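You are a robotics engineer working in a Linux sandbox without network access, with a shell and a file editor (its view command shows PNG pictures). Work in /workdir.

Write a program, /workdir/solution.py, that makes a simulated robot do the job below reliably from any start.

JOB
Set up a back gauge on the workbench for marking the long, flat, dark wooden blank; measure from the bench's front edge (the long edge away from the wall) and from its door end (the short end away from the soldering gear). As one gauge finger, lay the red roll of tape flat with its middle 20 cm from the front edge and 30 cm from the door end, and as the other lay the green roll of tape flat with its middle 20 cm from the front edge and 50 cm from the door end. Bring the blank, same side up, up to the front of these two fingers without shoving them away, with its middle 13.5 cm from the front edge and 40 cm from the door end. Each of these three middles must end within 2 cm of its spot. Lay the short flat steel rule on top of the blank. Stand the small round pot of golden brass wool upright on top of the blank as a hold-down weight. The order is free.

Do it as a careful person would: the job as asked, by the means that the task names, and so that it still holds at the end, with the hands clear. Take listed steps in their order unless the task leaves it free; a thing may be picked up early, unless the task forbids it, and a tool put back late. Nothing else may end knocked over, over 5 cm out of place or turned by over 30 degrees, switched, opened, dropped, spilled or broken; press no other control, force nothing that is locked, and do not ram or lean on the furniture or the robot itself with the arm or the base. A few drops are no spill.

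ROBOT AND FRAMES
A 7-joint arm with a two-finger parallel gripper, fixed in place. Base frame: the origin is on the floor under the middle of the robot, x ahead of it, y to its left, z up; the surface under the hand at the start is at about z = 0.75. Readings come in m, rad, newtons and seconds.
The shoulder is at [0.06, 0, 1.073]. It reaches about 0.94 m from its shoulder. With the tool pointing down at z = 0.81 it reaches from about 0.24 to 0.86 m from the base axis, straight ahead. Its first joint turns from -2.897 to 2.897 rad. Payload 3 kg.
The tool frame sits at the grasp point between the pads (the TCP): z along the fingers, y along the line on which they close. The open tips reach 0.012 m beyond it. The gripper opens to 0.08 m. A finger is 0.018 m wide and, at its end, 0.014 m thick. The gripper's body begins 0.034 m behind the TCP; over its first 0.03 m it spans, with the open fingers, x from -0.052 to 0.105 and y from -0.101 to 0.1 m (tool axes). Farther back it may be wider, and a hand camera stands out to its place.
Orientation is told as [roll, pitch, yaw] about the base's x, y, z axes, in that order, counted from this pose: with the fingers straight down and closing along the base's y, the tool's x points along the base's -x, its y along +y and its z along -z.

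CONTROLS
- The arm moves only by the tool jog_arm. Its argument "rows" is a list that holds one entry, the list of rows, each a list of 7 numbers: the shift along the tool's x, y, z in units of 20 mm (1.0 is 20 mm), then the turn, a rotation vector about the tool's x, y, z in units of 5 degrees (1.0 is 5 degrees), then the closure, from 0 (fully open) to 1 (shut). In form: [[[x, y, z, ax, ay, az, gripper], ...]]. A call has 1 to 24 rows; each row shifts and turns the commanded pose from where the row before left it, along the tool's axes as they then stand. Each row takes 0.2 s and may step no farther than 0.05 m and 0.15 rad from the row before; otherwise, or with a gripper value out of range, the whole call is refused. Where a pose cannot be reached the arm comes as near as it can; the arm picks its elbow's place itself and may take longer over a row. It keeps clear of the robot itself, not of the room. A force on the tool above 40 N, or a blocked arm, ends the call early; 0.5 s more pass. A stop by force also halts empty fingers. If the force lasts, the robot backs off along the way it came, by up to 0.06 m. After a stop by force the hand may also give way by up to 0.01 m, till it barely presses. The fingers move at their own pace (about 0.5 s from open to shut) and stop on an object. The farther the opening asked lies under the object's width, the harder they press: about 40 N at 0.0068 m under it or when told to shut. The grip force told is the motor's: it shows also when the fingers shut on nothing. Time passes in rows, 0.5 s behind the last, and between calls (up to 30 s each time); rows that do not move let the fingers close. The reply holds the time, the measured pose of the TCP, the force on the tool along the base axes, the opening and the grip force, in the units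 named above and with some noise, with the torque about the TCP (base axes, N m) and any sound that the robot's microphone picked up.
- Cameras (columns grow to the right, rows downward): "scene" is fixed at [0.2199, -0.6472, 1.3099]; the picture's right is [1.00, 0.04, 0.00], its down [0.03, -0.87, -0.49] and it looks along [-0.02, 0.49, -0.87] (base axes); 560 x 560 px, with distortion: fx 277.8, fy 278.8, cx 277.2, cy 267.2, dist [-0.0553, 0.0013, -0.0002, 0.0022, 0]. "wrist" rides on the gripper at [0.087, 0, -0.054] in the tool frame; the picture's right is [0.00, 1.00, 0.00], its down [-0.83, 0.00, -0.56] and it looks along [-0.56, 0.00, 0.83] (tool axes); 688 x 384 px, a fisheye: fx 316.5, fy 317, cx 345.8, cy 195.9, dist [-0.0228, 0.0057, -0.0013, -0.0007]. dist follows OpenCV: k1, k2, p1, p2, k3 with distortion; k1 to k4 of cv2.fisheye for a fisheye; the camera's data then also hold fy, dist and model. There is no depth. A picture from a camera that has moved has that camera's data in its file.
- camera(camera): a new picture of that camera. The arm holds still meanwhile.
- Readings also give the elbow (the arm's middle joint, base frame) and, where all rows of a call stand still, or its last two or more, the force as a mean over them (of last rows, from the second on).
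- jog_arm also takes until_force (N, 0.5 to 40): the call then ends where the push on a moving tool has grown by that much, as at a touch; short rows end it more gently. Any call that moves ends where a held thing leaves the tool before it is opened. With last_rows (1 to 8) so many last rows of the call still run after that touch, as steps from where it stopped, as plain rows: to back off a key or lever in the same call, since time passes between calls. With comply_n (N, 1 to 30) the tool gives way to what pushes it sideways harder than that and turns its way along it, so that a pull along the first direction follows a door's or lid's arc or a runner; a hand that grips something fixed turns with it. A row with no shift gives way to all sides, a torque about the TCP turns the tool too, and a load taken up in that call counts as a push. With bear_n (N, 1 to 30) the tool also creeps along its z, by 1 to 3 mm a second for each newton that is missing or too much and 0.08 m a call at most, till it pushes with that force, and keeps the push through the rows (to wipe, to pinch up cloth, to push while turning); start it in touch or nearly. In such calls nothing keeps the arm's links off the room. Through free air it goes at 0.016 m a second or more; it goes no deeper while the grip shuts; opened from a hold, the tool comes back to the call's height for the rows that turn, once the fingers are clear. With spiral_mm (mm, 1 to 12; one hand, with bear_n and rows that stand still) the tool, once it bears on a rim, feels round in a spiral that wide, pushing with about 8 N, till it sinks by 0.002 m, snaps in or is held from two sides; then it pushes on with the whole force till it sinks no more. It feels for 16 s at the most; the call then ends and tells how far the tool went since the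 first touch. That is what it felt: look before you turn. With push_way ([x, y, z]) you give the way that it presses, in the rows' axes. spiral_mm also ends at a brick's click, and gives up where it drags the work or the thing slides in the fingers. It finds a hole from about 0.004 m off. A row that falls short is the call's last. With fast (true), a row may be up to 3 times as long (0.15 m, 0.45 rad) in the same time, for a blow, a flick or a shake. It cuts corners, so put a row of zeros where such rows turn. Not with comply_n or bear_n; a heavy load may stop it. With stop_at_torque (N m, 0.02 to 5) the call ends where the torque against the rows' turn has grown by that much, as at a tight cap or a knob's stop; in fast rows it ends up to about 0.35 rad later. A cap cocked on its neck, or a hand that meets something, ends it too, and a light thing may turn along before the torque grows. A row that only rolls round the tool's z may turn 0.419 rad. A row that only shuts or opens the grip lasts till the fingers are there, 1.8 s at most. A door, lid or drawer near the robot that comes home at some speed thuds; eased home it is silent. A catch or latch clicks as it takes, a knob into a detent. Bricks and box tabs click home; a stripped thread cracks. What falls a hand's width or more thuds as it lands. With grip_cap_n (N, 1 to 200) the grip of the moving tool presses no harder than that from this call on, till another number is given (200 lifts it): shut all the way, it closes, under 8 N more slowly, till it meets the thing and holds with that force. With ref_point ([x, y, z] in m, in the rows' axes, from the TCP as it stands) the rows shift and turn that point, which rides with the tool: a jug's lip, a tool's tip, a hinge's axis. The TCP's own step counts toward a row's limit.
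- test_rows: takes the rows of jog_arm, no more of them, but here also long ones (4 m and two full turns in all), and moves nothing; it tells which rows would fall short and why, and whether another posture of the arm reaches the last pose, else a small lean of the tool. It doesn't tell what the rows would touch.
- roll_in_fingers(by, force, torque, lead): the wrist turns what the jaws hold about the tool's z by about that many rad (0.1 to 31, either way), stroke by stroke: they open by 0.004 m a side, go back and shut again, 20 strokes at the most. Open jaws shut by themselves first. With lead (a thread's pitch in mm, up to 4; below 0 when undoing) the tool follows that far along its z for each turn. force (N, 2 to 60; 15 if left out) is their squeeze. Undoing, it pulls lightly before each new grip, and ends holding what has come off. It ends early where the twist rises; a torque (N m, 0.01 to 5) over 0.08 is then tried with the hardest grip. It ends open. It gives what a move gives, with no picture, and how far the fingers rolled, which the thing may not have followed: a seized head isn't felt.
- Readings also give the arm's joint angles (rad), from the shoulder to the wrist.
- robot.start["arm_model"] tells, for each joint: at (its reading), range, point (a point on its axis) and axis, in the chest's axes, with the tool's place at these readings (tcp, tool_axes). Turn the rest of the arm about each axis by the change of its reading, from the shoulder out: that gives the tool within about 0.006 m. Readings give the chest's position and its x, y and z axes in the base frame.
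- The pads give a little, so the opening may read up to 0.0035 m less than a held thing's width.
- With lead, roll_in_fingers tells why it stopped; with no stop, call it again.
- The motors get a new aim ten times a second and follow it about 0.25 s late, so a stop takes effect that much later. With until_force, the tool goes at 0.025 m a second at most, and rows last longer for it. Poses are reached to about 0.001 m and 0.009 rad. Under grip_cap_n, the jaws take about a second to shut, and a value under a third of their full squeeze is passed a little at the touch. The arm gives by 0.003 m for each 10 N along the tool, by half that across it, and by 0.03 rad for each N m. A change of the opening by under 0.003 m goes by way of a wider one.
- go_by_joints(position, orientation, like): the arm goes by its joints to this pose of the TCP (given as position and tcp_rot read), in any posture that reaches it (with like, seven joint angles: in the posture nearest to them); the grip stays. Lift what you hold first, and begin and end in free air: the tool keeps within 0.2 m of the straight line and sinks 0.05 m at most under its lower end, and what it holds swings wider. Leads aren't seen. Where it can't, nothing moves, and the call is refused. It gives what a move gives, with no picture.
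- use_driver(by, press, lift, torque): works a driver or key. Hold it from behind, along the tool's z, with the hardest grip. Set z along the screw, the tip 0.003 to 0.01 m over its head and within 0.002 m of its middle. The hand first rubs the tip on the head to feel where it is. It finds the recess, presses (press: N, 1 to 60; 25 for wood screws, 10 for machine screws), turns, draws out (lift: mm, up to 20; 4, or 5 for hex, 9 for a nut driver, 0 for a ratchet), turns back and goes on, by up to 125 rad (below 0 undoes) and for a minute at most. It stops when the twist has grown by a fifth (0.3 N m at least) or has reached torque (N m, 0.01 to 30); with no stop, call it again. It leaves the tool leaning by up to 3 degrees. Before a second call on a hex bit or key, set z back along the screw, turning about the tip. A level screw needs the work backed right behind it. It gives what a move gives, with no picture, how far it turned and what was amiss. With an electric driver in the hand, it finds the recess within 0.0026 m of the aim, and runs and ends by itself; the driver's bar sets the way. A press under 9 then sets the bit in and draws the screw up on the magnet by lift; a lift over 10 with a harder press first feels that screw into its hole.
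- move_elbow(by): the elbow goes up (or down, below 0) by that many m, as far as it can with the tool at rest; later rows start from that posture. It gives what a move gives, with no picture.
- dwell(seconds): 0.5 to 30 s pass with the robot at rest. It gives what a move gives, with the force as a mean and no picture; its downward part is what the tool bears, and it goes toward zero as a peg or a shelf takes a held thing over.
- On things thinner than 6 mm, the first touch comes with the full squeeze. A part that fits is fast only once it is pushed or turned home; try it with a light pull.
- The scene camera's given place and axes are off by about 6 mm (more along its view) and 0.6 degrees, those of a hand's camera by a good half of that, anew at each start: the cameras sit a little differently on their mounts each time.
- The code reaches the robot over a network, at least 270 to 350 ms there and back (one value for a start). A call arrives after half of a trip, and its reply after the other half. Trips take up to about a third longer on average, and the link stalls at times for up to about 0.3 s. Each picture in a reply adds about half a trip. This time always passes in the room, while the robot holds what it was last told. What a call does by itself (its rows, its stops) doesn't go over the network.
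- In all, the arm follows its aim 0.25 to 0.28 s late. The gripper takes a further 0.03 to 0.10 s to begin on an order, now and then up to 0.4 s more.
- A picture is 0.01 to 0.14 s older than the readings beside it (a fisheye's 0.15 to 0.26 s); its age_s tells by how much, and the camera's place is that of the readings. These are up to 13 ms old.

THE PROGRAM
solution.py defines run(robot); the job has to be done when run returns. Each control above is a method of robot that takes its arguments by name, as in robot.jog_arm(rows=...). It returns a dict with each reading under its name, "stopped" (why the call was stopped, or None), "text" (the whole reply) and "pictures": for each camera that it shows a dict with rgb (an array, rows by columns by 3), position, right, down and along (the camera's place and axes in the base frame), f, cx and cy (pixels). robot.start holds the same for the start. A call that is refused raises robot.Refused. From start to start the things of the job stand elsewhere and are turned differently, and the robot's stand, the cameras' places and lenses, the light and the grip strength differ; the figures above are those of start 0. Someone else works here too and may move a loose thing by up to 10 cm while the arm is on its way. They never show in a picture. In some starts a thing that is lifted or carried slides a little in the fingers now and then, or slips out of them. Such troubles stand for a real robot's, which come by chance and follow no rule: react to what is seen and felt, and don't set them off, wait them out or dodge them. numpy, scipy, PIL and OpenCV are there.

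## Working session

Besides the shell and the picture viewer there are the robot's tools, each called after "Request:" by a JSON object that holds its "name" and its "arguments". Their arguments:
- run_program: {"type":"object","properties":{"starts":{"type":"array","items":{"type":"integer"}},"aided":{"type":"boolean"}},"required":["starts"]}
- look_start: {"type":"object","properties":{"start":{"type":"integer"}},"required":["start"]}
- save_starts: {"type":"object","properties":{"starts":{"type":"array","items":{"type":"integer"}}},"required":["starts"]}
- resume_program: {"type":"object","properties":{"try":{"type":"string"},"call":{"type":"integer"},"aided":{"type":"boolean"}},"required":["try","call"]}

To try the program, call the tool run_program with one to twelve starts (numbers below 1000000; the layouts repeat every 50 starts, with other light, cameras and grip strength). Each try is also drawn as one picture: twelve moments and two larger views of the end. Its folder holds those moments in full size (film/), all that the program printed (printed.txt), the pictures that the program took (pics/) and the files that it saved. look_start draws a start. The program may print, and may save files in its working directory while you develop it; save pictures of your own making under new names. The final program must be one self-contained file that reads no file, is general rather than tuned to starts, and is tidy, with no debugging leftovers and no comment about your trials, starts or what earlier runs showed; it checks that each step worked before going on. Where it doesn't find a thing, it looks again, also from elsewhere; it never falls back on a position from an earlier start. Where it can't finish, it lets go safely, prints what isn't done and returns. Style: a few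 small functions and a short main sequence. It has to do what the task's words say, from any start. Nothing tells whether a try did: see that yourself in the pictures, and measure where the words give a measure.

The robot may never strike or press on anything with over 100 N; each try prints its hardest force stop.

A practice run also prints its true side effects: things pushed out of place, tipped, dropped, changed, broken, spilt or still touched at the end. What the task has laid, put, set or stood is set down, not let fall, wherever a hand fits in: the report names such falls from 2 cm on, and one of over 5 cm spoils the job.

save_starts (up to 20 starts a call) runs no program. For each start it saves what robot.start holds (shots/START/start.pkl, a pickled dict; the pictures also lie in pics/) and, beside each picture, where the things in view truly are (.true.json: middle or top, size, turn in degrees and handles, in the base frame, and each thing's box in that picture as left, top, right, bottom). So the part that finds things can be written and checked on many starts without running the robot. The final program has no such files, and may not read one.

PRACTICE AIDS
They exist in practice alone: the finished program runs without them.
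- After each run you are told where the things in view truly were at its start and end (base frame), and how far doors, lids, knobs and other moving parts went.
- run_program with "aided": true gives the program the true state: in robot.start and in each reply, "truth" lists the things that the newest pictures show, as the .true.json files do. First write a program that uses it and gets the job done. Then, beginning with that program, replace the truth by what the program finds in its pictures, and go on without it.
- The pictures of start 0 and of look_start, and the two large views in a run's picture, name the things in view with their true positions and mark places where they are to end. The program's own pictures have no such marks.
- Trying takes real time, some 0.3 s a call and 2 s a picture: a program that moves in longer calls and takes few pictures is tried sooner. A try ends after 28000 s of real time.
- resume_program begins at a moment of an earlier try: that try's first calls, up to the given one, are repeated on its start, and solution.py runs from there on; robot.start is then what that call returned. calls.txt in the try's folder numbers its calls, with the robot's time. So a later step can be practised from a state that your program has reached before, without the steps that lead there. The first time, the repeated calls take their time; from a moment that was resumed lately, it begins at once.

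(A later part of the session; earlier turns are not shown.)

View /workdir/dev/scene_0.png

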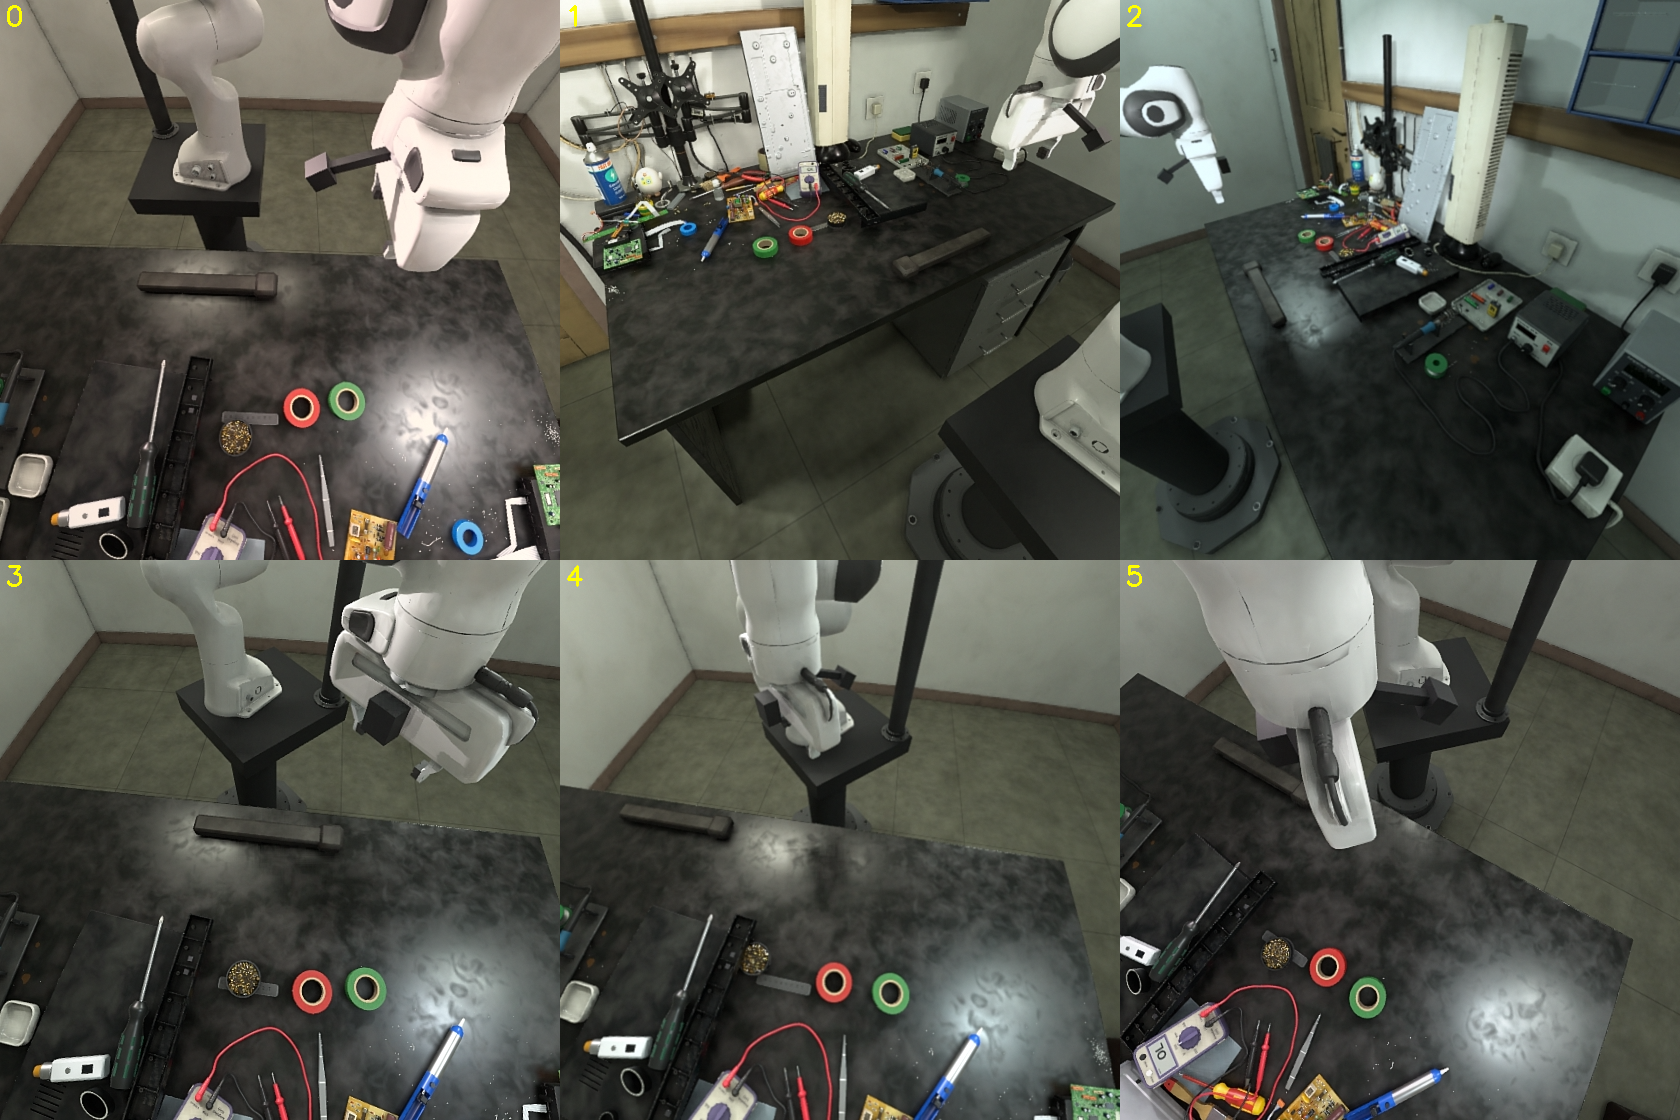

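View /workdir/dev/scene_6.png

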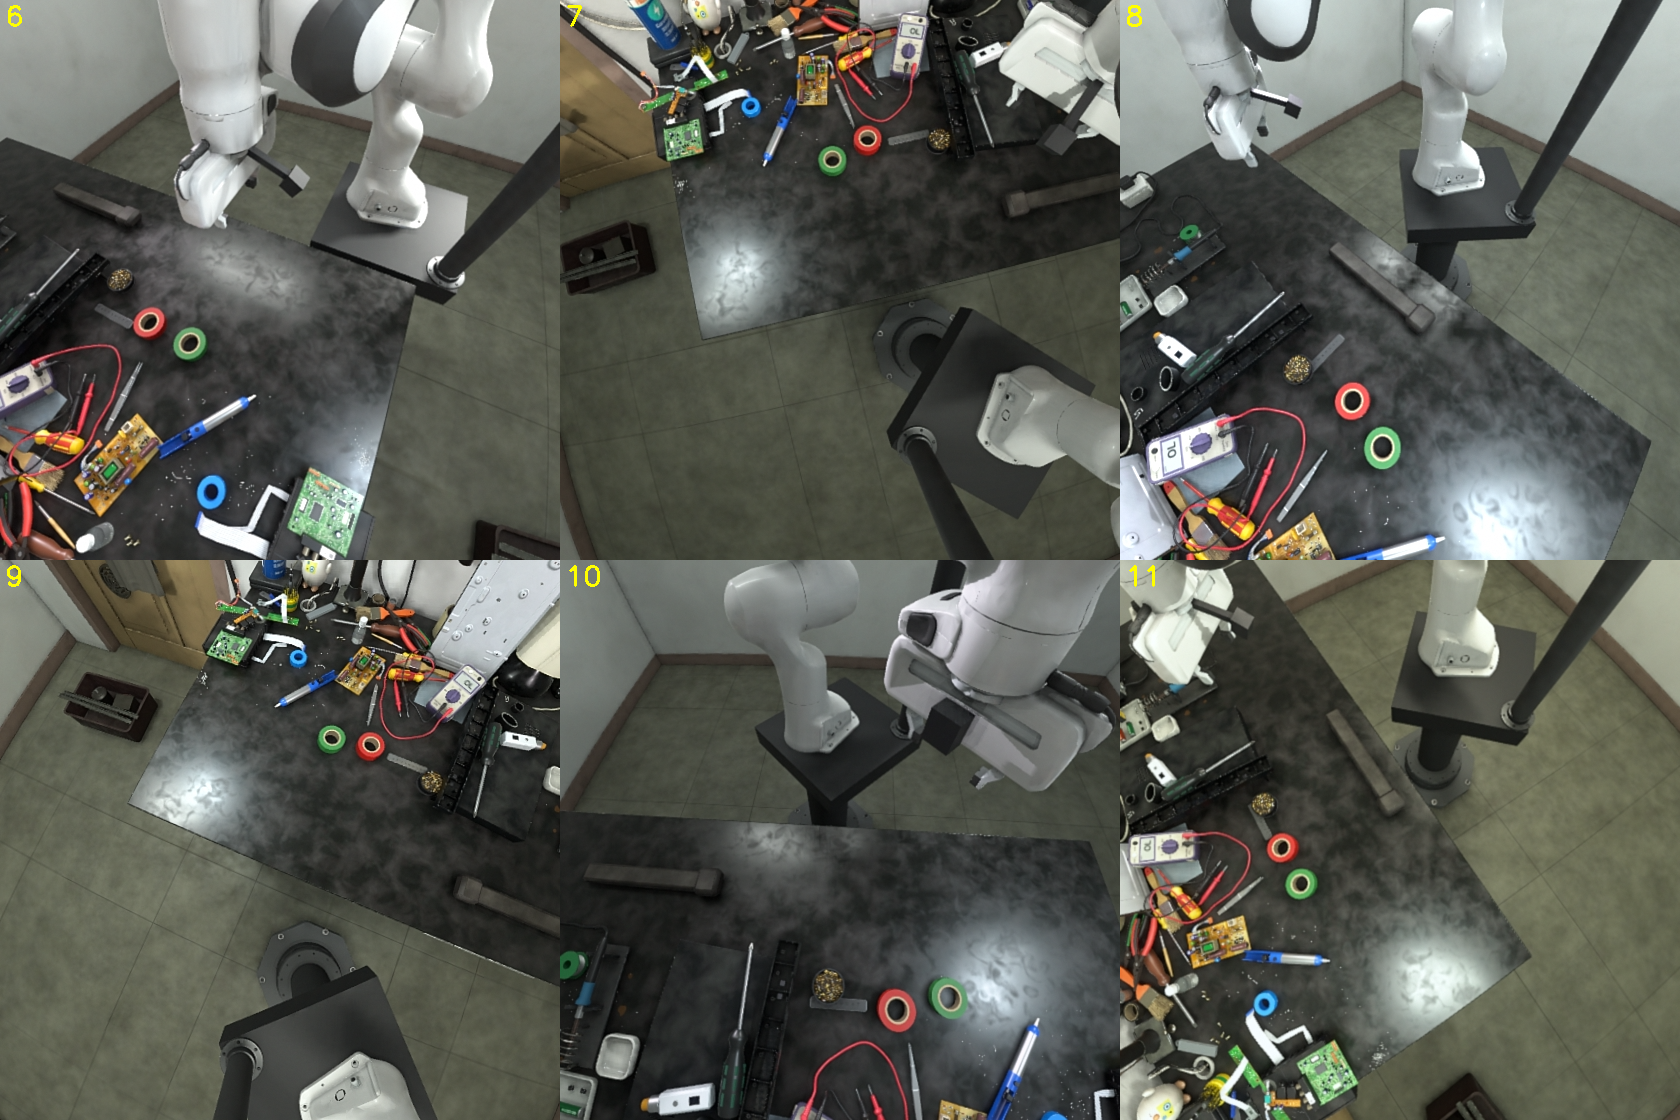

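View /workdir/dev/scene_18.png

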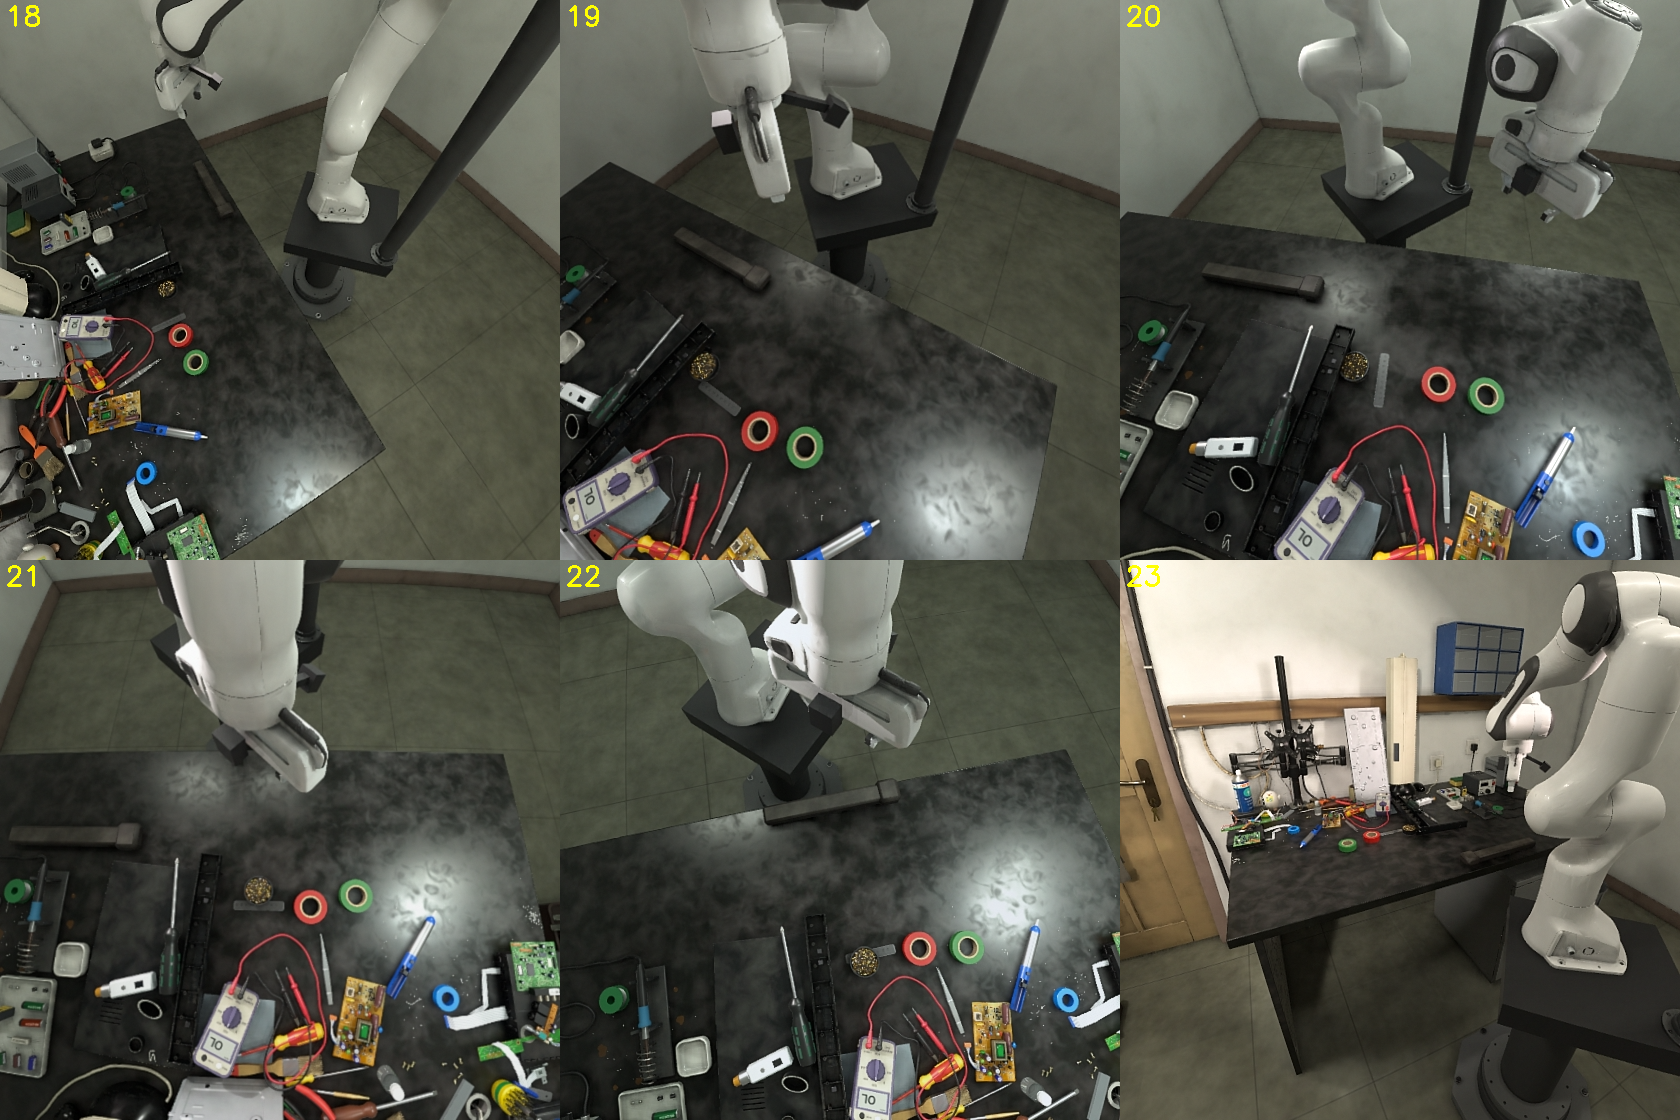

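```bash
cd /workdir; cat > dev/truth.py <<'E'
import pickle,json,numpy as np
def things(s):
    T={}
    for c in('scene','wrist'):
        for t in json.load(open(f'/workdir/shots/{s}/pics/000_{c}.true.json'))['things']:
            T[(t['name'],str(t.get('centre',t.get('top'))))]=t
    return list(T.values())
def frame(ts):
    b=[t for t in ts if t['name']=='workbench front'][0]
    a=np.radians(b['yaw']);u=np.array([np.cos(a),np.sin(a)]);v=np.array([-u[1],u[0]])
    o=np.array(b['top'][:2])-0.52*u-0.13*v
    return o,u,v,b['yaw']
if __name__=='__main__':
    np.set_printoptions(precision=3,suppress=True,linewidth=200)
    oth={}
    for s in range(30):
        ts=things(s);o,u,v,yaw=frame(ts)
        f=lambda p:np.array([(np.array(p[:2])-o)@u,(np.array(p[:2])-o)@v])
        d=pickle.load(open(f'/workdir/shots/{s}/start.pkl','rb'))
        line=f'{s:2d} yaw {yaw:5.0f} base {f([0,0])} tcp {f(d["position"])} cam {f(d["pictures"]["scene"]["position"])}'
        for t in ts:
            if t['name'] in('insulating tape','dark timber offcut','steel rule','brass wool tip cleaner'):
                line+=f' {t["name"][:3]} {f(t["centre"])}'
                if t['name'][0] in 'ds': line+=f' {(t["yaw"]-yaw+180)%360-180:.0f}'
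            elif 'centre' in t: oth.setdefault(t['name'],[]).append((f(t['centre']),t['centre'][2],t.get('size'),None if t.get('yaw') is None else t['yaw']-yaw))
        print(line)
    for k,v in oth.items(): print(k,v[0],np.ptp([a[0] for a in v],axis=0),len(v))
E
python3 dev/truth.py
```

```text
 0 yaw  -180 base [ 0.75 -0.29] tcp [0.396 0.125] cam [0.53  0.357] ins [0.48 0.33] ins [0.399 0.317] dar [0.681 0.095] 0 ste [0.57 0.35] 0 bra [0.591 0.379]
 1 yaw   -90 base [ 0.7  -0.39] tcp [ 0.778 -0.022] cam [ 0.202 -0.336] ins [0.48 0.33] ins [0.38 0.33] dar [0.768 0.088] 0 ste [0.57 0.35] 0 bra [0.597 0.341]
 2 yaw   -90 base [ 0.65 -0.34] tcp [0.46  0.082] cam [1.296 0.063] ins [0.473 0.351] ins [0.387 0.318] dar [0.599 0.094] 0 ste [0.57 0.35] 0 bra [0.586 0.38 ]
 3 yaw   -45 base [ 0.7  -0.39] tcp [0.417 0.078] cam [0.524 0.35 ] ins [0.466 0.344] ins [0.38  0.331] dar [0.576 0.067] 0 ste [0.57 0.35] 0 bra [0.577 0.34 ]
 4 yaw   -45 base [ 0.65 -0.39] tcp [ 0.601 -0.007] cam [0.474 0.349] ins [0.48  0.329] ins [0.38  0.329] dar [0.934 0.06 ] 0 ste [0.57 0.35] 0 bra [0.63 0.32]
 5 yaw   -45 base [ 0.7  -0.39] tcp [0.533 0.11 ] cam [0.397 0.224] ins [0.48 0.33] ins [0.393 0.334] dar [0.85  0.072] 0 ste [0.57 0.35] 0 bra [0.572 0.361]
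 6 yaw     0 base [ 0.1  -0.24] tcp [0.35 0.14] cam [0.151 0.407] ins [0.48 0.33] ins [0.38 0.33] dar [0.843 0.123] 0 ste [0.57 0.35] 0 bra [0.603 0.279]
 7 yaw   -45 base [ 0.65 -0.34] tcp [0.678 0.22 ] cam [0.332 0.05 ] ins [0.471 0.361] ins [0.38  0.331] dar [0.887 0.136] 0 ste [0.569 0.351] 0 bra [0.63  0.321]
 8 yaw   -45 base [ 0.7  -0.34] tcp [0.9   0.118] cam [0.398 0.273] ins [0.472 0.312] ins [0.38  0.329] dar [0.605 0.106] 0 ste [0.579 0.292] 90 bra [0.591 0.346]
 9 yaw   -45 base [ 0.7  -0.39] tcp [0.878 0.108] cam [0.382 0.   ] ins [0.471 0.35 ] ins [0.38  0.331] dar [0.903 0.122] 0 ste [0.569 0.351] 0 bra [0.63 0.32]
10 yaw   -45 base [ 0.65 -0.34] tcp [0.459 0.06 ] cam [0.58  0.294] ins [0.471 0.353] ins [0.38  0.331] dar [0.975 0.155] 0 ste [0.569 0.351] 0 bra [0.589 0.323]
11 yaw   -45 base [ 0.7  -0.34] tcp [0.781 0.214] cam [0.277 0.154] ins [0.48  0.329] ins [0.39  0.331] dar [0.562 0.071] 0 ste [0.57 0.35] 0 bra [0.593 0.319]
12 yaw   -45 base [ 0.65 -0.39] tcp [ 0.89  -0.044] cam [ 0.334 -0.002] ins [0.48  0.329] ins [0.391 0.304] dar [0.818 0.058] 0 ste [0.57 0.35] 0 bra [0.589 0.36 ]
13 yaw   -45 base [ 0.65 -0.34] tcp [0.493 0.084] cam [0.475 0.397] ins [0.468 0.317] ins [0.38  0.331] dar [0.683 0.088] 0 ste [0.569 0.351] 0 bra [0.582 0.32 ]
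14 yaw   -45 base [ 0.7  -0.34] tcp [0.526 0.009] cam [0.524 0.399] ins [0.463 0.328] ins [0.38  0.329] dar [0.892 0.105] 0 ste [0.57 0.35] 0 bra [0.584 0.378]
15 yaw   -45 base [ 0.7  -0.39] tcp [ 0.361 -0.002] cam [0.629 0.245] ins [0.474 0.312] ins [0.38  0.331] dar [0.965 0.206] 0 ste [0.57 0.35] 0 bra [0.59  0.378]
16 yaw   -45 base [ 0.65 -0.29] tcp [ 0.255 -0.028] cam [0.347 0.324] ins [0.48 0.33] ins [0.391 0.356] dar [0.721 0.078] 0 ste [0.57 0.35] 0 bra [0.63 0.32]
17 yaw   -90 base [ 0.65 -0.34] tcp [0.683 0.184] cam [0.003 0.062] ins [0.465 0.335] ins [0.364 0.3  ] dar [0.736 0.16 ] 0 ste [0.57 0.35] 0 bra [0.574 0.359]
18 yaw   -45 base [ 0.65 -0.34] tcp [0.966 0.033] cam [0.228 0.154] ins [0.48  0.331] ins [0.394 0.318] dar [0.941 0.052] 0 ste [0.535 0.351] 88 bra [0.63  0.321]
19 yaw   -45 base [ 0.65 -0.34] tcp [0.58  0.048] cam [0.348 0.273] ins [0.464 0.351] ins [0.38  0.331] dar [0.788 0.107] 0 ste [0.569 0.351] 0 bra [0.63 0.32]
20 yaw   -45 base [ 0.7  -0.29] tcp [0.351 0.022] cam [0.523 0.449] ins [0.468 0.324] ins [0.379 0.33 ] dar [0.899 0.164] 0 ste [0.574 0.33 ] -86 bra [0.63 0.32]
21 yaw   -45 base [ 0.7  -0.39] tcp [0.558 0.143] cam [0.524 0.351] ins [0.469 0.351] ins [0.38  0.331] dar [0.975 0.216] 0 ste [0.57 0.35] 0 bra [0.57  0.322]
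22 yaw   -45 base [ 0.7  -0.34] tcp [0.559 0.024] cam [0.629 0.295] ins [0.475 0.358] ins [0.384 0.377] dar [0.582 0.027] 0 ste [0.57 0.35] 0 bra [0.586 0.359]
23 yaw  -135 base [ 0.75 -0.34] tcp [0.902 0.107] cam [ 0.137 -0.639] ins [0.48 0.33] ins [0.38  0.304] dar [0.842 0.049] 0 ste [0.57 0.35] 0 bra [0.63 0.32]
24 yaw   -45 base [ 0.75 -0.39] tcp [0.685 0.013] cam [0.679 0.246] ins [0.48 0.33] ins [0.379 0.33 ] dar [0.789 0.052] 0 ste [0.569 0.351] 0 bra [0.576 0.363]
25 yaw   -90 base [ 0.7  -0.34] tcp [ 0.25  -0.067] cam [0.053 0.06 ] ins [0.48 0.33] ins [0.38 0.33] dar [0.569 0.052] 0 ste [0.57 0.35] 0 bra [0.585 0.38 ]
26 yaw   -45 base [ 0.7  -0.39] tcp [0.929 0.014] cam [0.398 0.224] ins [0.48 0.33] ins [0.38  0.331] dar [0.957 0.056] 0 ste [0.57 0.35] 0 bra [0.587 0.381]
27 yaw   -90 base [ 0.75 -0.34] tcp [0.924 0.113] cam [ 0.103 -0.287] ins [0.48 0.33] ins [0.397 0.346] dar [0.792 0.081] 0 ste [0.57 0.35] 0 bra [0.56  0.379]
28 yaw   -45 base [ 0.75 -0.34] tcp [0.688 0.163] cam [0.573 0.4  ] ins [0.48 0.33] ins [0.38  0.329] dar [0.734 0.112] 0 ste [0.57 0.35] 0 bra [0.601 0.307]
29 yaw   -90 base [ 0.7  -0.34] tcp [0.578 0.129] cam [ 1.346 -0.119] ins [0.48 0.33] ins [0.38 0.33] dar [0.864 0.118] 0 ste [0.57 0.35] 0 bra [0.605 0.38 ]
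desoldering pump (array([0.275, 0.433]), 0.759, [0.182, 0.019, 0.019], 55.0) [0. 0.] 2
pump release button (array([0.286, 0.449]), 0.771, None, None) [0. 0.] 2
pump plunger (array([0.299, 0.468]), 0.763, None, None) [0. 0.] 2
player front panel (array([0.678, 0.432]), 0.789, [0.355, 0.04, 0.018], 85.0) [0.001 0.001] 11
tweezers leg (array([0.44 , 0.474]), 0.755, None, None) [0. 0.] 2
steel tweezers (array([0.442, 0.463]), 0.751, [0.125, 0.01, 0.005], -83.0) [0. 0.] 2
blown fuse (array([0.38 , 0.498]), 0.756, [0.02, 0.005, 0.005], 76.0) [0. 0.] 1
large cross screwdriver (array([0.724, 0.385]), 0.795, [0.24, 0.034, 0.029], -88.0) [0.001 0.001] 9
player top cover (array([0.77 , 0.447]), 0.765, [0.22, 0.34, 0.03], -5.0) [0.001 0.001] 9
red lead plug (array([0.608, 0.487]), 0.789, [0.009, 0.029, 0.014], -23.0) [0.001 0.001] 6
black lead plug (array([0.591, 0.494]), 0.789, [0.009, 0.029, 0.014], -23.0) [0.001 0.   ] 5
white vape (array([0.801, 0.495]), 0.791, [0.108, 0.027, 0.022], 14.0) [0.001 0.001] 7
oval cap (array([0.748, 0.526]), 0.792, [0.046, 0.024, 0.024], -22.0) [0.    0.001] 4
meter dial (array([0.608, 0.534]), 0.796, None, None) [0. 0.] 4
multimeter (array([0.616, 0.553]), 0.787, [0.066, 0.13, 0.032], -23.0) [0. 0.] 1
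soldering iron (array([1.005, 0.377]), 0.789, [0.191, 0.016, 0.016], 90.0) [0.    0.001] 10
solder reel (array([1.078, 0.346]), 0.761, [0.069, 0.048, 0.023], 90.0) [0. 0.] 7
iron stand (array([1.005, 0.389]), 0.779, [0.06, 0.198, 0.057], 0.0) [0. 0.] 6
cleaning dish (array([0.932, 0.46 ]), 0.76, [0.06, 0.06, 0.02], 0.0) [0.001 0.001] 5
iron cord (array([1.172, 0.351]), 0.755, None, None) [0.001 0.001] 4
red test probe (array([0.496, 0.506]), 0.755, [0.1, 0.008, 0.01], -65.0) [0. 0.] 1
red test lead (array([0.505, 0.527]), 0.763, None, None) [0. 0.] 1
```

```bash
cd /workdir; cat > solution.py <<'E'
import numpy as np, time
from scipy.spatial.transform import Rotation as Rot
R0=np.diag([-1.,1.,-1.])
def rot(heading,lean=0.): return Rot.from_euler('ZY',[heading,-lean]).as_matrix()@R0
class Arm:
    def __init__(s,robot): s.robot=robot; s.r=robot.start; s.grip=0.
    @property
    def p(s): return np.array(s.r['position'],float)
    @property
    def R(s): return Rot.from_euler('xyz',s.r['tcp_rot']).as_matrix()@R0
    def move(s,p,heading,lean=0.,step=0.045,**kw):
        p=np.array(p,float);p0,Rs=s.p,s.R
        def unwrap(h,q):
            a=np.arctan2(q[1],q[0]-0.06);return a+(h-a+2.35)%(2*np.pi)-2.35
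        h0=unwrap(s.r['tcp_rot'][2],p0);h1=unwrap(heading,p);l0=-s.r['tcp_rot'][1]
        n=int(max(1,np.ceil(np.linalg.norm(p-p0)/step),np.ceil(np.hypot(h1-h0,lean-l0)/0.13)))
        rows=[];pp,RR=p0,Rs
        for k in range(1,n+1):
            t=k/n;q=p0+(p-p0)*t;Q=rot(h0+(h1-h0)*t,l0+(lean-l0)*t)
            rows.append([*(RR.T@(q-pp)/0.02),*(Rot.from_matrix(RR.T@Q).as_rotvec()/np.radians(5)),s.grip]);pp,RR=q,Q
        for k in range(0,n,24):
            t=time.time()
            s.r=s.robot.jog_arm(rows=[[[float(x) for x in r] for r in rows[k:k+24]]],**kw)
            print('jog',len(rows[k:k+24]),round(time.time()-t,2),list(s.r['pictures']),s.r['stopped'],np.round(s.p-p,4),np.round(s.r['tcp_rot'],3),np.round([h1,lean],3),s.r['joint angles'])
def run(robot):
    a=Arm(robot);T=robot.start['truth']
    print(type(T),T if isinstance(T,dict) else [t['name'] for t in T])
    b=[t for t in T if t['name']=='workbench front'][0]
    y=np.radians(b['yaw']);u=np.array([np.cos(y),np.sin(y),0]);v=np.array([-u[1],u[0],0])
    o=np.array(b['top'])-0.52*u-0.13*v
    W=lambda U,V,h:o+U*u+V*v+[0,0,h]
    d=[t for t in T if t['name']=='dark timber offcut'][0];du=(np.array(d['centre'])-o)@u;dv=(np.array(d['centre'])-o)@v
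    for (U,V,h,hd,l) in [(0.5,0.2,0.22,90,0),(0.57,0.33,0.12,0,0),(0.57,0.33,0.06,0,0),(0.42,0.3,0.12,90,0),(du,dv,0.2,90,0),(du,dv,0.12,90,0),(du,dv,0.15,0,0),(du,dv,0.15,180,0),(0.3,0.1,0.22,180,0),(0.35,0.05,0.22,225,0)]:
        a.move(W(U,V,h),y+np.radians(hd),np.radians(l))
        t=time.time();r=robot.camera(camera='wrist');print('cam',round(time.time()-t,2),r.get('position'),list(r['pictures']))
    print(a.r['text']);print(r['text'])
    print(robot.test_rows(rows=[[[-30,0,0,0,0,0,0],[0,30,0,0,0,0,0]]]))
E
```

```text
(no output)
```

Request:
{"name": "run_program", "arguments": {"starts": [4], "aided": true}}

```text
start 4: the program ran to its end; ended at 39 s after 22 calls; force stops 0; side effects: none; picture: runs/004_start4/film.png
truly, at the start (base frame, m): insulating tape middle [0.389, 0.629, 0.759], turned -45.0 degrees; workbench front top [0.276, 0.46, 0.75], turned -45.0 degrees; insulating tape middle [0.318, 0.7, 0.759], turned -45.0 degrees; dark timber offcut middle [0.519, 0.118, 0.765], turned -45.0 degrees; steel rule middle [0.467, 0.58, 0.751], turned -45.0 degrees; brass wool tip cleaner middle [0.488, 0.516, 0.764], turned -45.0 degrees
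truly, at the end (base frame, m): insulating tape middle [0.389, 0.629, 0.759], turned -45.0 degrees; workbench front top [0.276, 0.46, 0.75], turned -45.0 degrees; insulating tape middle [0.318, 0.7, 0.759], turned -45.0 degrees; dark timber offcut middle [0.519, 0.118, 0.765], turned -45.0 degrees; steel rule middle [0.467, 0.58, 0.751], turned -45.0 degrees; brass wool tip cleaner middle [0.488, 0.516, 0.764], turned -45.0 degrees; desoldering pump middle [0.316, 0.848, 0.759], turned 10.0 degrees
truly, parts that move: tweezers leg turns from 0 (shut) to 4 (open) degrees: -0 at the start, -0 to -0 on the way, -0 at the end; pump release button slides from 0 (shut) to 2 (open) mm: -0 at the start, -0 to -0 on the way, -0 at the end; meter dial turns from 0 (shut) to 180 (open) degrees: 90 at the start, 90 to 90 on the way, 90 at the end; pump plunger slides from 0 (shut) to 36 (open) mm: 34 at the start, 34 to 34 on the way, 34 at the end
-0.0013] [ 0.     0.003 -0.79 ] [-0.785  0.   ] [0.548, 0.086, -0.293, 2.477, 0.049, 0.585, 1.005]
cam 1.51 None ['wrist']
jog 24 3.47 [] None [0.0006 0.0001 0.002 ] [-2.000e-03  0.000e+00  2.237e+00] [2.356 0.   ] [0.347, 0.072, -0.096, 2.482, 0.012, 0.588, -1.995]
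jog 1 1.28 [] None [ 0.0004 -0.0004  0.0019] [0.   0.   2.36] [2.356 0.   ] [0.34, 0.07, -0.089, 2.484, 0.01, 0.588, -2.117]
cam 1.49 None ['wrist']
jog 15 2.64 [] None [ 0.0024  0.0021 -0.0008] [0.    0.004 2.356] [2.356 0.   ] [0.984, 0.305, 0.548, 1.993, -0.204, 0.899, -0.716]
cam 2.19 None ['wrist']
jog 7 1.83 [] None [-0.0028 -0.0015 -0.002 ] [-0.004 -0.004 -3.138] [3.142 0.   ] [0.824, 0.079, 0.681, 2.281, -0.066, 0.796, -1.597]
cam 1.48 None ['wrist']
time: 38.3
position: [0.0964, 0.5221, 0.968]
tcp_rot: [-0.004, -0.004, -3.138]
wrist_force: [0.1, 0.2, 0.6]
ft_torque: [0.06, 0.05, -0.01]
finger_gap: 0.08
finger_force: 0.0
joint angles: [0.824, 0.079, 0.681, 2.281, -0.066, 0.796, -1.597]
elbow: [0.0798, 0.0996, 1.3834]
joints allow a turn about the tool's z of: [3.665, -2.618]
chest position: [0.0001, -0.0, 1.073]
chest axes: [[1.0, 0.0, 0.0], [0.0, 1.0, 0.0], [0.0, 0.0, 1.0]]
taken
{'stopped': None, 'text': "would fall short: row 2 (row 2: the arm would meet the robot's body; short by 0.036 m and 0.0 rad; another posture of the arm reaches the last pose)", 'would fall short': "row 2 (row 2: the arm would meet the robot's body; short by 0.036 m and 0.0 rad; another posture of the arm reaches the last pose)", 'truth': [{'name': 'insulating tape', 'centre': [0.389, 0.629, 0.759], 'size': [0.062, 0.062, 0.019], 'yaw': -45.0, 'tilt': 0, 'foot_top_z': [0.75, 0.769]}, {'name': 'workbench front', 'top': [0.276, 0.46, 0.75], 'size': [1.0, 0.24], 'yaw': -45.0}, {'name': 'insulating tape', 'centre': [0.318, 0.7, 0.759], 'size': [0.062, 0.062, 0.019], 'yaw': -45.0, 'tilt': 0, 'foot_top_z': [0.75, 0.769]}, {'name': 'dark timber offcut', 'centre': [0.519, 0.118, 0.765], 'size': [0.303, 0.055, 0.03], 'yaw': -45.0, 'tilt': 0, 'foot_top_z': [0.75, 0.78]}, {'name': 'steel rule', 'centre':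 [0.467, 0.58, 0.751], 'size': [0.1, 0.018, 0.001], 'yaw': -45.0, 'tilt': 0, 'foot_top_z': [0.75, 0.751]}, {'name': 'brass wool tip cleaner', 'centre': [0.488, 0.516, 0.764], 'size': [0.056, 0.056, 0.026], 'yaw': -45.0, 'tilt': 1, 'foot_top_z': [0.75, 0.777]}, {'name': 'desoldering pump', 'centre': [0.316, 0.848, 0.759], 'size': [0.182, 0.019, 0.019], 'yaw': 10.0, 'tilt': 0, 'foot_top_z': [0.75, 0.769]}], 'pictures': {}}
```

```bash
cd /workdir; ls runs/004_start4 runs/004_start4/pics; cut -c1-220 runs/004_start4/printed.txt | head -20; cat runs/004_start4/pics/*3_wrist.json; cat > dev/mt.py <<'E'
import sys,cv2,numpy as np
out,cols=sys.argv[1],int(sys.argv[2]);sc=float(sys.argv[3])
ims=[cv2.imread(f) for f in sys.argv[4:]]
h=max(i.shape[0] for i in ims);w=max(i.shape[1] for i in ims)
ims=[cv2.copyMakeBorder(i,0,h-i.shape[0],0,w-i.shape[1],0) for i in ims]
for i,f in zip(ims,sys.argv[4:]): cv2.putText(i,f.split('/')[-1][:12],(5,20),0,0.6,(0,255,255),2)
while len(ims)%cols: ims.append(ims[0]*0)
m=np.vstack([np.hstack(ims[k:k+cols]) for k in range(0,len(ims),cols)])
cv2.imwrite(out,cv2.resize(m,None,fx=sc,fy=sc,interpolation=cv2.INTER_AREA))
E
python3 dev/mt.py dev/m.png 2 1 $(ls runs/004_start4/pics/*wrist.png | tail -10 | head -6); python3 dev/mt.py dev/m2.png 2 1 $(ls runs/004_start4/pics/*wrist.png | tail -4)
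```

```text
runs/004_start4:
calls.txt
film
film.png
pics
printed.txt
solution.py

runs/004_start4/pics:
000_scene.json
000_scene.png
000_wrist.json
000_wrist.png
002_wrist.json
002_wrist.png
005_wrist.json
005_wrist.png
007_wrist.json
007_wrist.png
010_wrist.json
010_wrist.png
012_wrist.json
012_wrist.png
015_wrist.json
015_wrist.png
017_wrist.json
017_wrist.png
021_wrist.json
021_wrist.png
024_wrist.json
024_wrist.png
026_wrist.json
026_wrist.png
<class 'list'> ['insulating tape', 'workbench front', 'insulating tape', 'dark timber offcut', 'steel rule', 'brass wool tip cleaner']
jog 7 1.8 [] None [-0.0029 -0.      0.0011] [-0.002  0.002  0.787] [0.785 0.   ] [1.096, 0.211, 0.033, 2.066, -0.01, 0.867, 0.347]
cam 1.86 None ['wrist']
jog 13 2.34 [] None [ 0.0029  0.0005 -0.0015] [ 0.     0.004 -0.784] [-0.785  0.   ] [1.157, 0.688, -0.232, 1.621, 0.199, 0.855, 1.63]
cam 2.53 None ['wrist']
jog 2 1.21 [] None [ 0.0005  0.0008 -0.0016] [ 0.     0.002 -0.789] [-0.785  0.   ] [1.145, 0.789, -0.209, 1.614, 0.218, 0.759, 1.627]
cam 1.64 None ['wrist']
jog 13 3.08 [] None [-0.0003 -0.0018  0.0013] [-0.007 -0.005  0.787] [0.785 0.   ] [1.119, 0.698, 0.079, 1.576, -0.079, 0.869, 0.442]
cam 2.08 None ['wrist']
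jog 13 3.28 [] None [-0.002   0.0009 -0.0019] [0.003 0.    0.785] [0.785 0.   ] [0.45, -0.037, -0.197, 2.464, -0.005, 0.714, -0.529]
cam 1.57 None ['wrist']
jog 2 1.6 [] None [-0.0017 -0.0001  0.0012] [-0.002  0.002  0.786] [0.785 0.   ] [0.443, 0.143, -0.185, 2.494, 0.049, 0.508, -0.567]
cam 1.98 None ['wrist']
jog 13 2.33 [] None [ 0.0022 -0.     -0.0013] [ 0.     0.003 -0.79 ] [-0.785  0.   ] [0.548, 0.086, -0.293, 2.477, 0.049, 0.585, 1.005]
cam 1.51 None ['wrist']
jog 24 3.47 [] None [0.0006 0.0001 0.002 ] [-2.000e-03  0.000e+00  2.237e+00] [2.356 0.   ] [0.347, 0.072, -0.096, 2.482, 0.012, 0.588, -1.995]
jog 1 1.28 [] None [ 0.0004 -0.0004  0.0019] [0.   0.   2.36] [2.356 0.   ] [0.34, 0.07, -0.089, 2.484, 0.01, 0.588, -2.117]
cam 1.49 None ['wrist']
jog 15 2.64 [] None [ 0.0024  0.0021 -0.0008] [0.    0.004 2.356] [2.356 0.   ] [0.984, 0.305, 0.548, 1.993, -0.204, 0.899, -0.716]
cam 2.19 None ['wrist']cat: 'runs/004_start4/pics/*3_wrist.json': No such file or directory
```

View /workdir/dev/m.png

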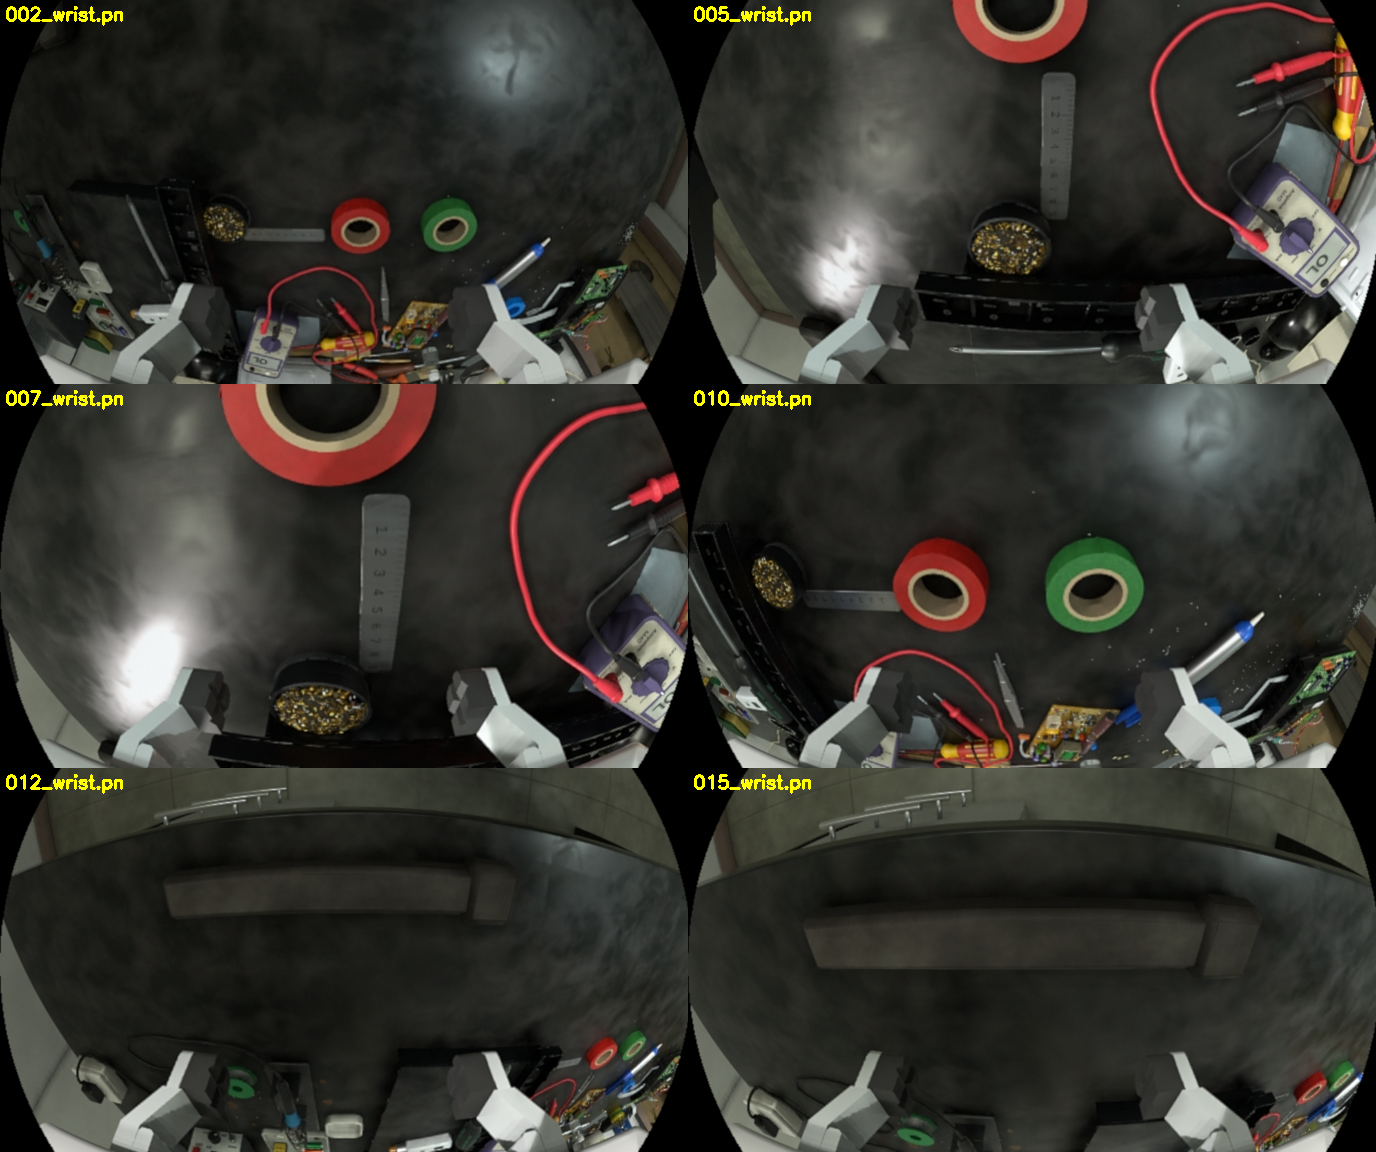

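View /workdir/dev/m2.png

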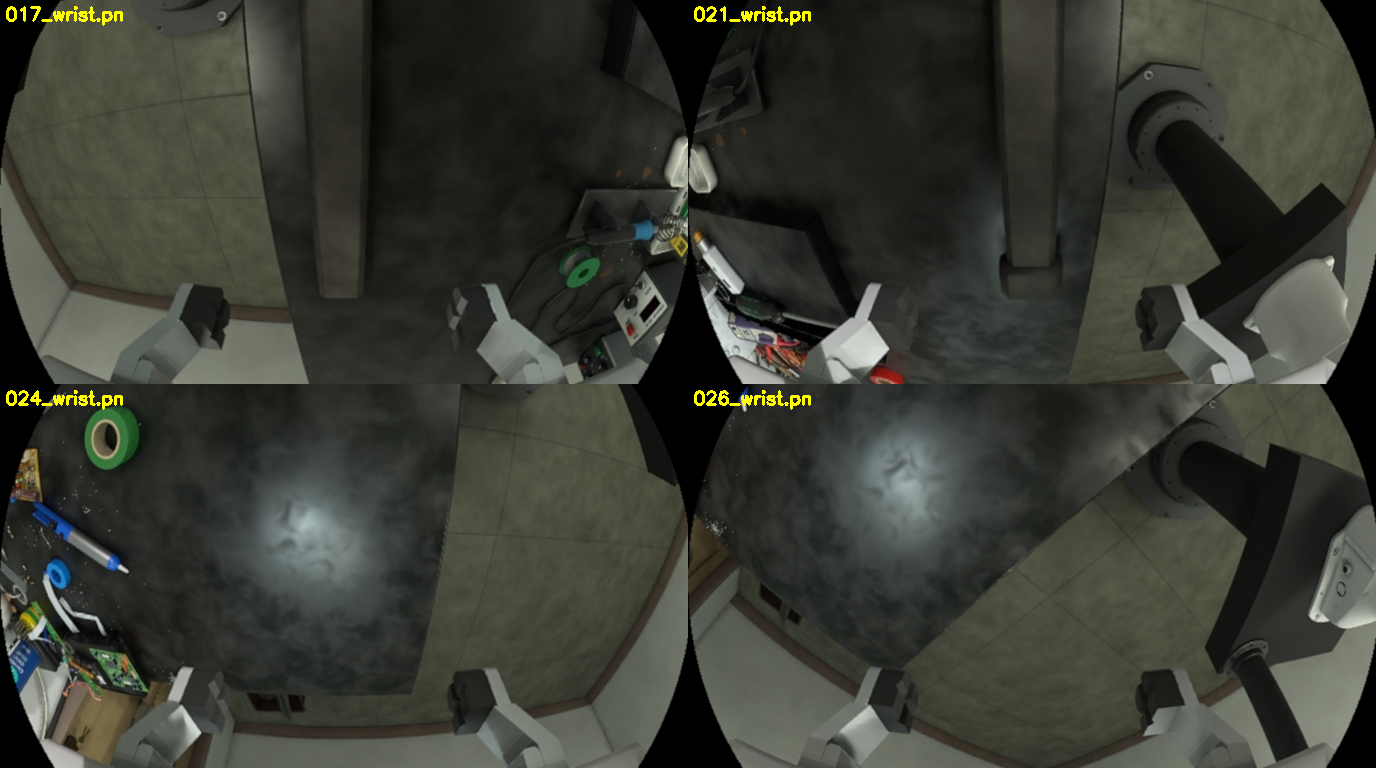

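```bash
cd /workdir; cat > dev/geo.py <<'E'
import json,cv2,numpy as np
def load(f):
    p=json.load(open(f[:-4]+'.json'));p={k:(np.array(v) if isinstance(v,list) else v) for k,v in p.items()}
    p['rgb']=cv2.imread(f)[...,::-1].copy();return p
def project(p,P):
    d=P-p['position'];x,y,z=d@p['right'],d@p['down'],d@p['along'];k=p['dist']
    if p['model']=='fisheye':
        r=np.hypot(x,y)+1e-12;t=np.arctan2(r,z);t2=t*t;s=t*(1+t2*(k[0]+t2*(k[1]+t2*(k[2]+t2*k[3]))))/r
        a,b=x*s,y*s;ok=t<1.07
    else:
        zz=np.maximum(z,1e-6);x,y=x/zz,y/zz;r2=x*x+y*y;s=1+r2*(k[0]+r2*(k[1]+r2*k[4]))
        a=x*s+2*k[2]*x*y+k[3]*(r2+2*x*x);b=y*s+k[2]*(r2+2*y*y)+2*k[3]*x*y;ok=(z>0)&(r2<3.5)
    return p['f']*a+p['cx'],p['fy']*b+p['cy'],ok
def ortho(p,o,u,v,ur,vr,z,res):
    U,V=np.meshgrid(np.arange(*ur,res),np.arange(*vr,res))
    P=np.dstack([o[0]+U*u[0]+V*v[0],o[1]+U*u[1]+V*v[1],U*0+z])
    a,b,ok=project(p,P);a[~ok]=-10
    return cv2.remap(p['rgb'],a.astype('f4'),b.astype('f4'),cv2.INTER_CUBIC)
E
cat > dev/t1.py <<'E'
import sys;sys.path.insert(0,'dev')
from geo import *;from truth import *
o,u,v,_=frame(things(4))
c=o+0.934*u+0.06*v
ims=[]
for n,z in[(12,.778),(15,.778),(15,.78),(17,.778),(21,.778)]:
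    im=ortho(load(f'runs/004_start4/pics/{n:03d}_wrist.png'),c,u,v,(-.18,.18),(-.045,.045),z,0.0003)
    im=np.clip(im.astype(float)*3,0,255).astype('u1')
    for x in np.arange(-.15,.151,.05): cv2.line(im,(int((x+.18)/.0003),0),(int((x+.18)/.0003),12),(255,255,0))
    for y in np.arange(-.04,.041,.01): cv2.line(im,(0,int((y+.045)/.0003)),(12,int((y+.045)/.0003)),(255,255,0))
    ims.append(im)
cv2.imwrite('dev/m.png',np.vstack([ims[k] for k in (0,1,3,4)])[...,::-1])
E
python3 dev/t1.py
```

```text
(no output)
```

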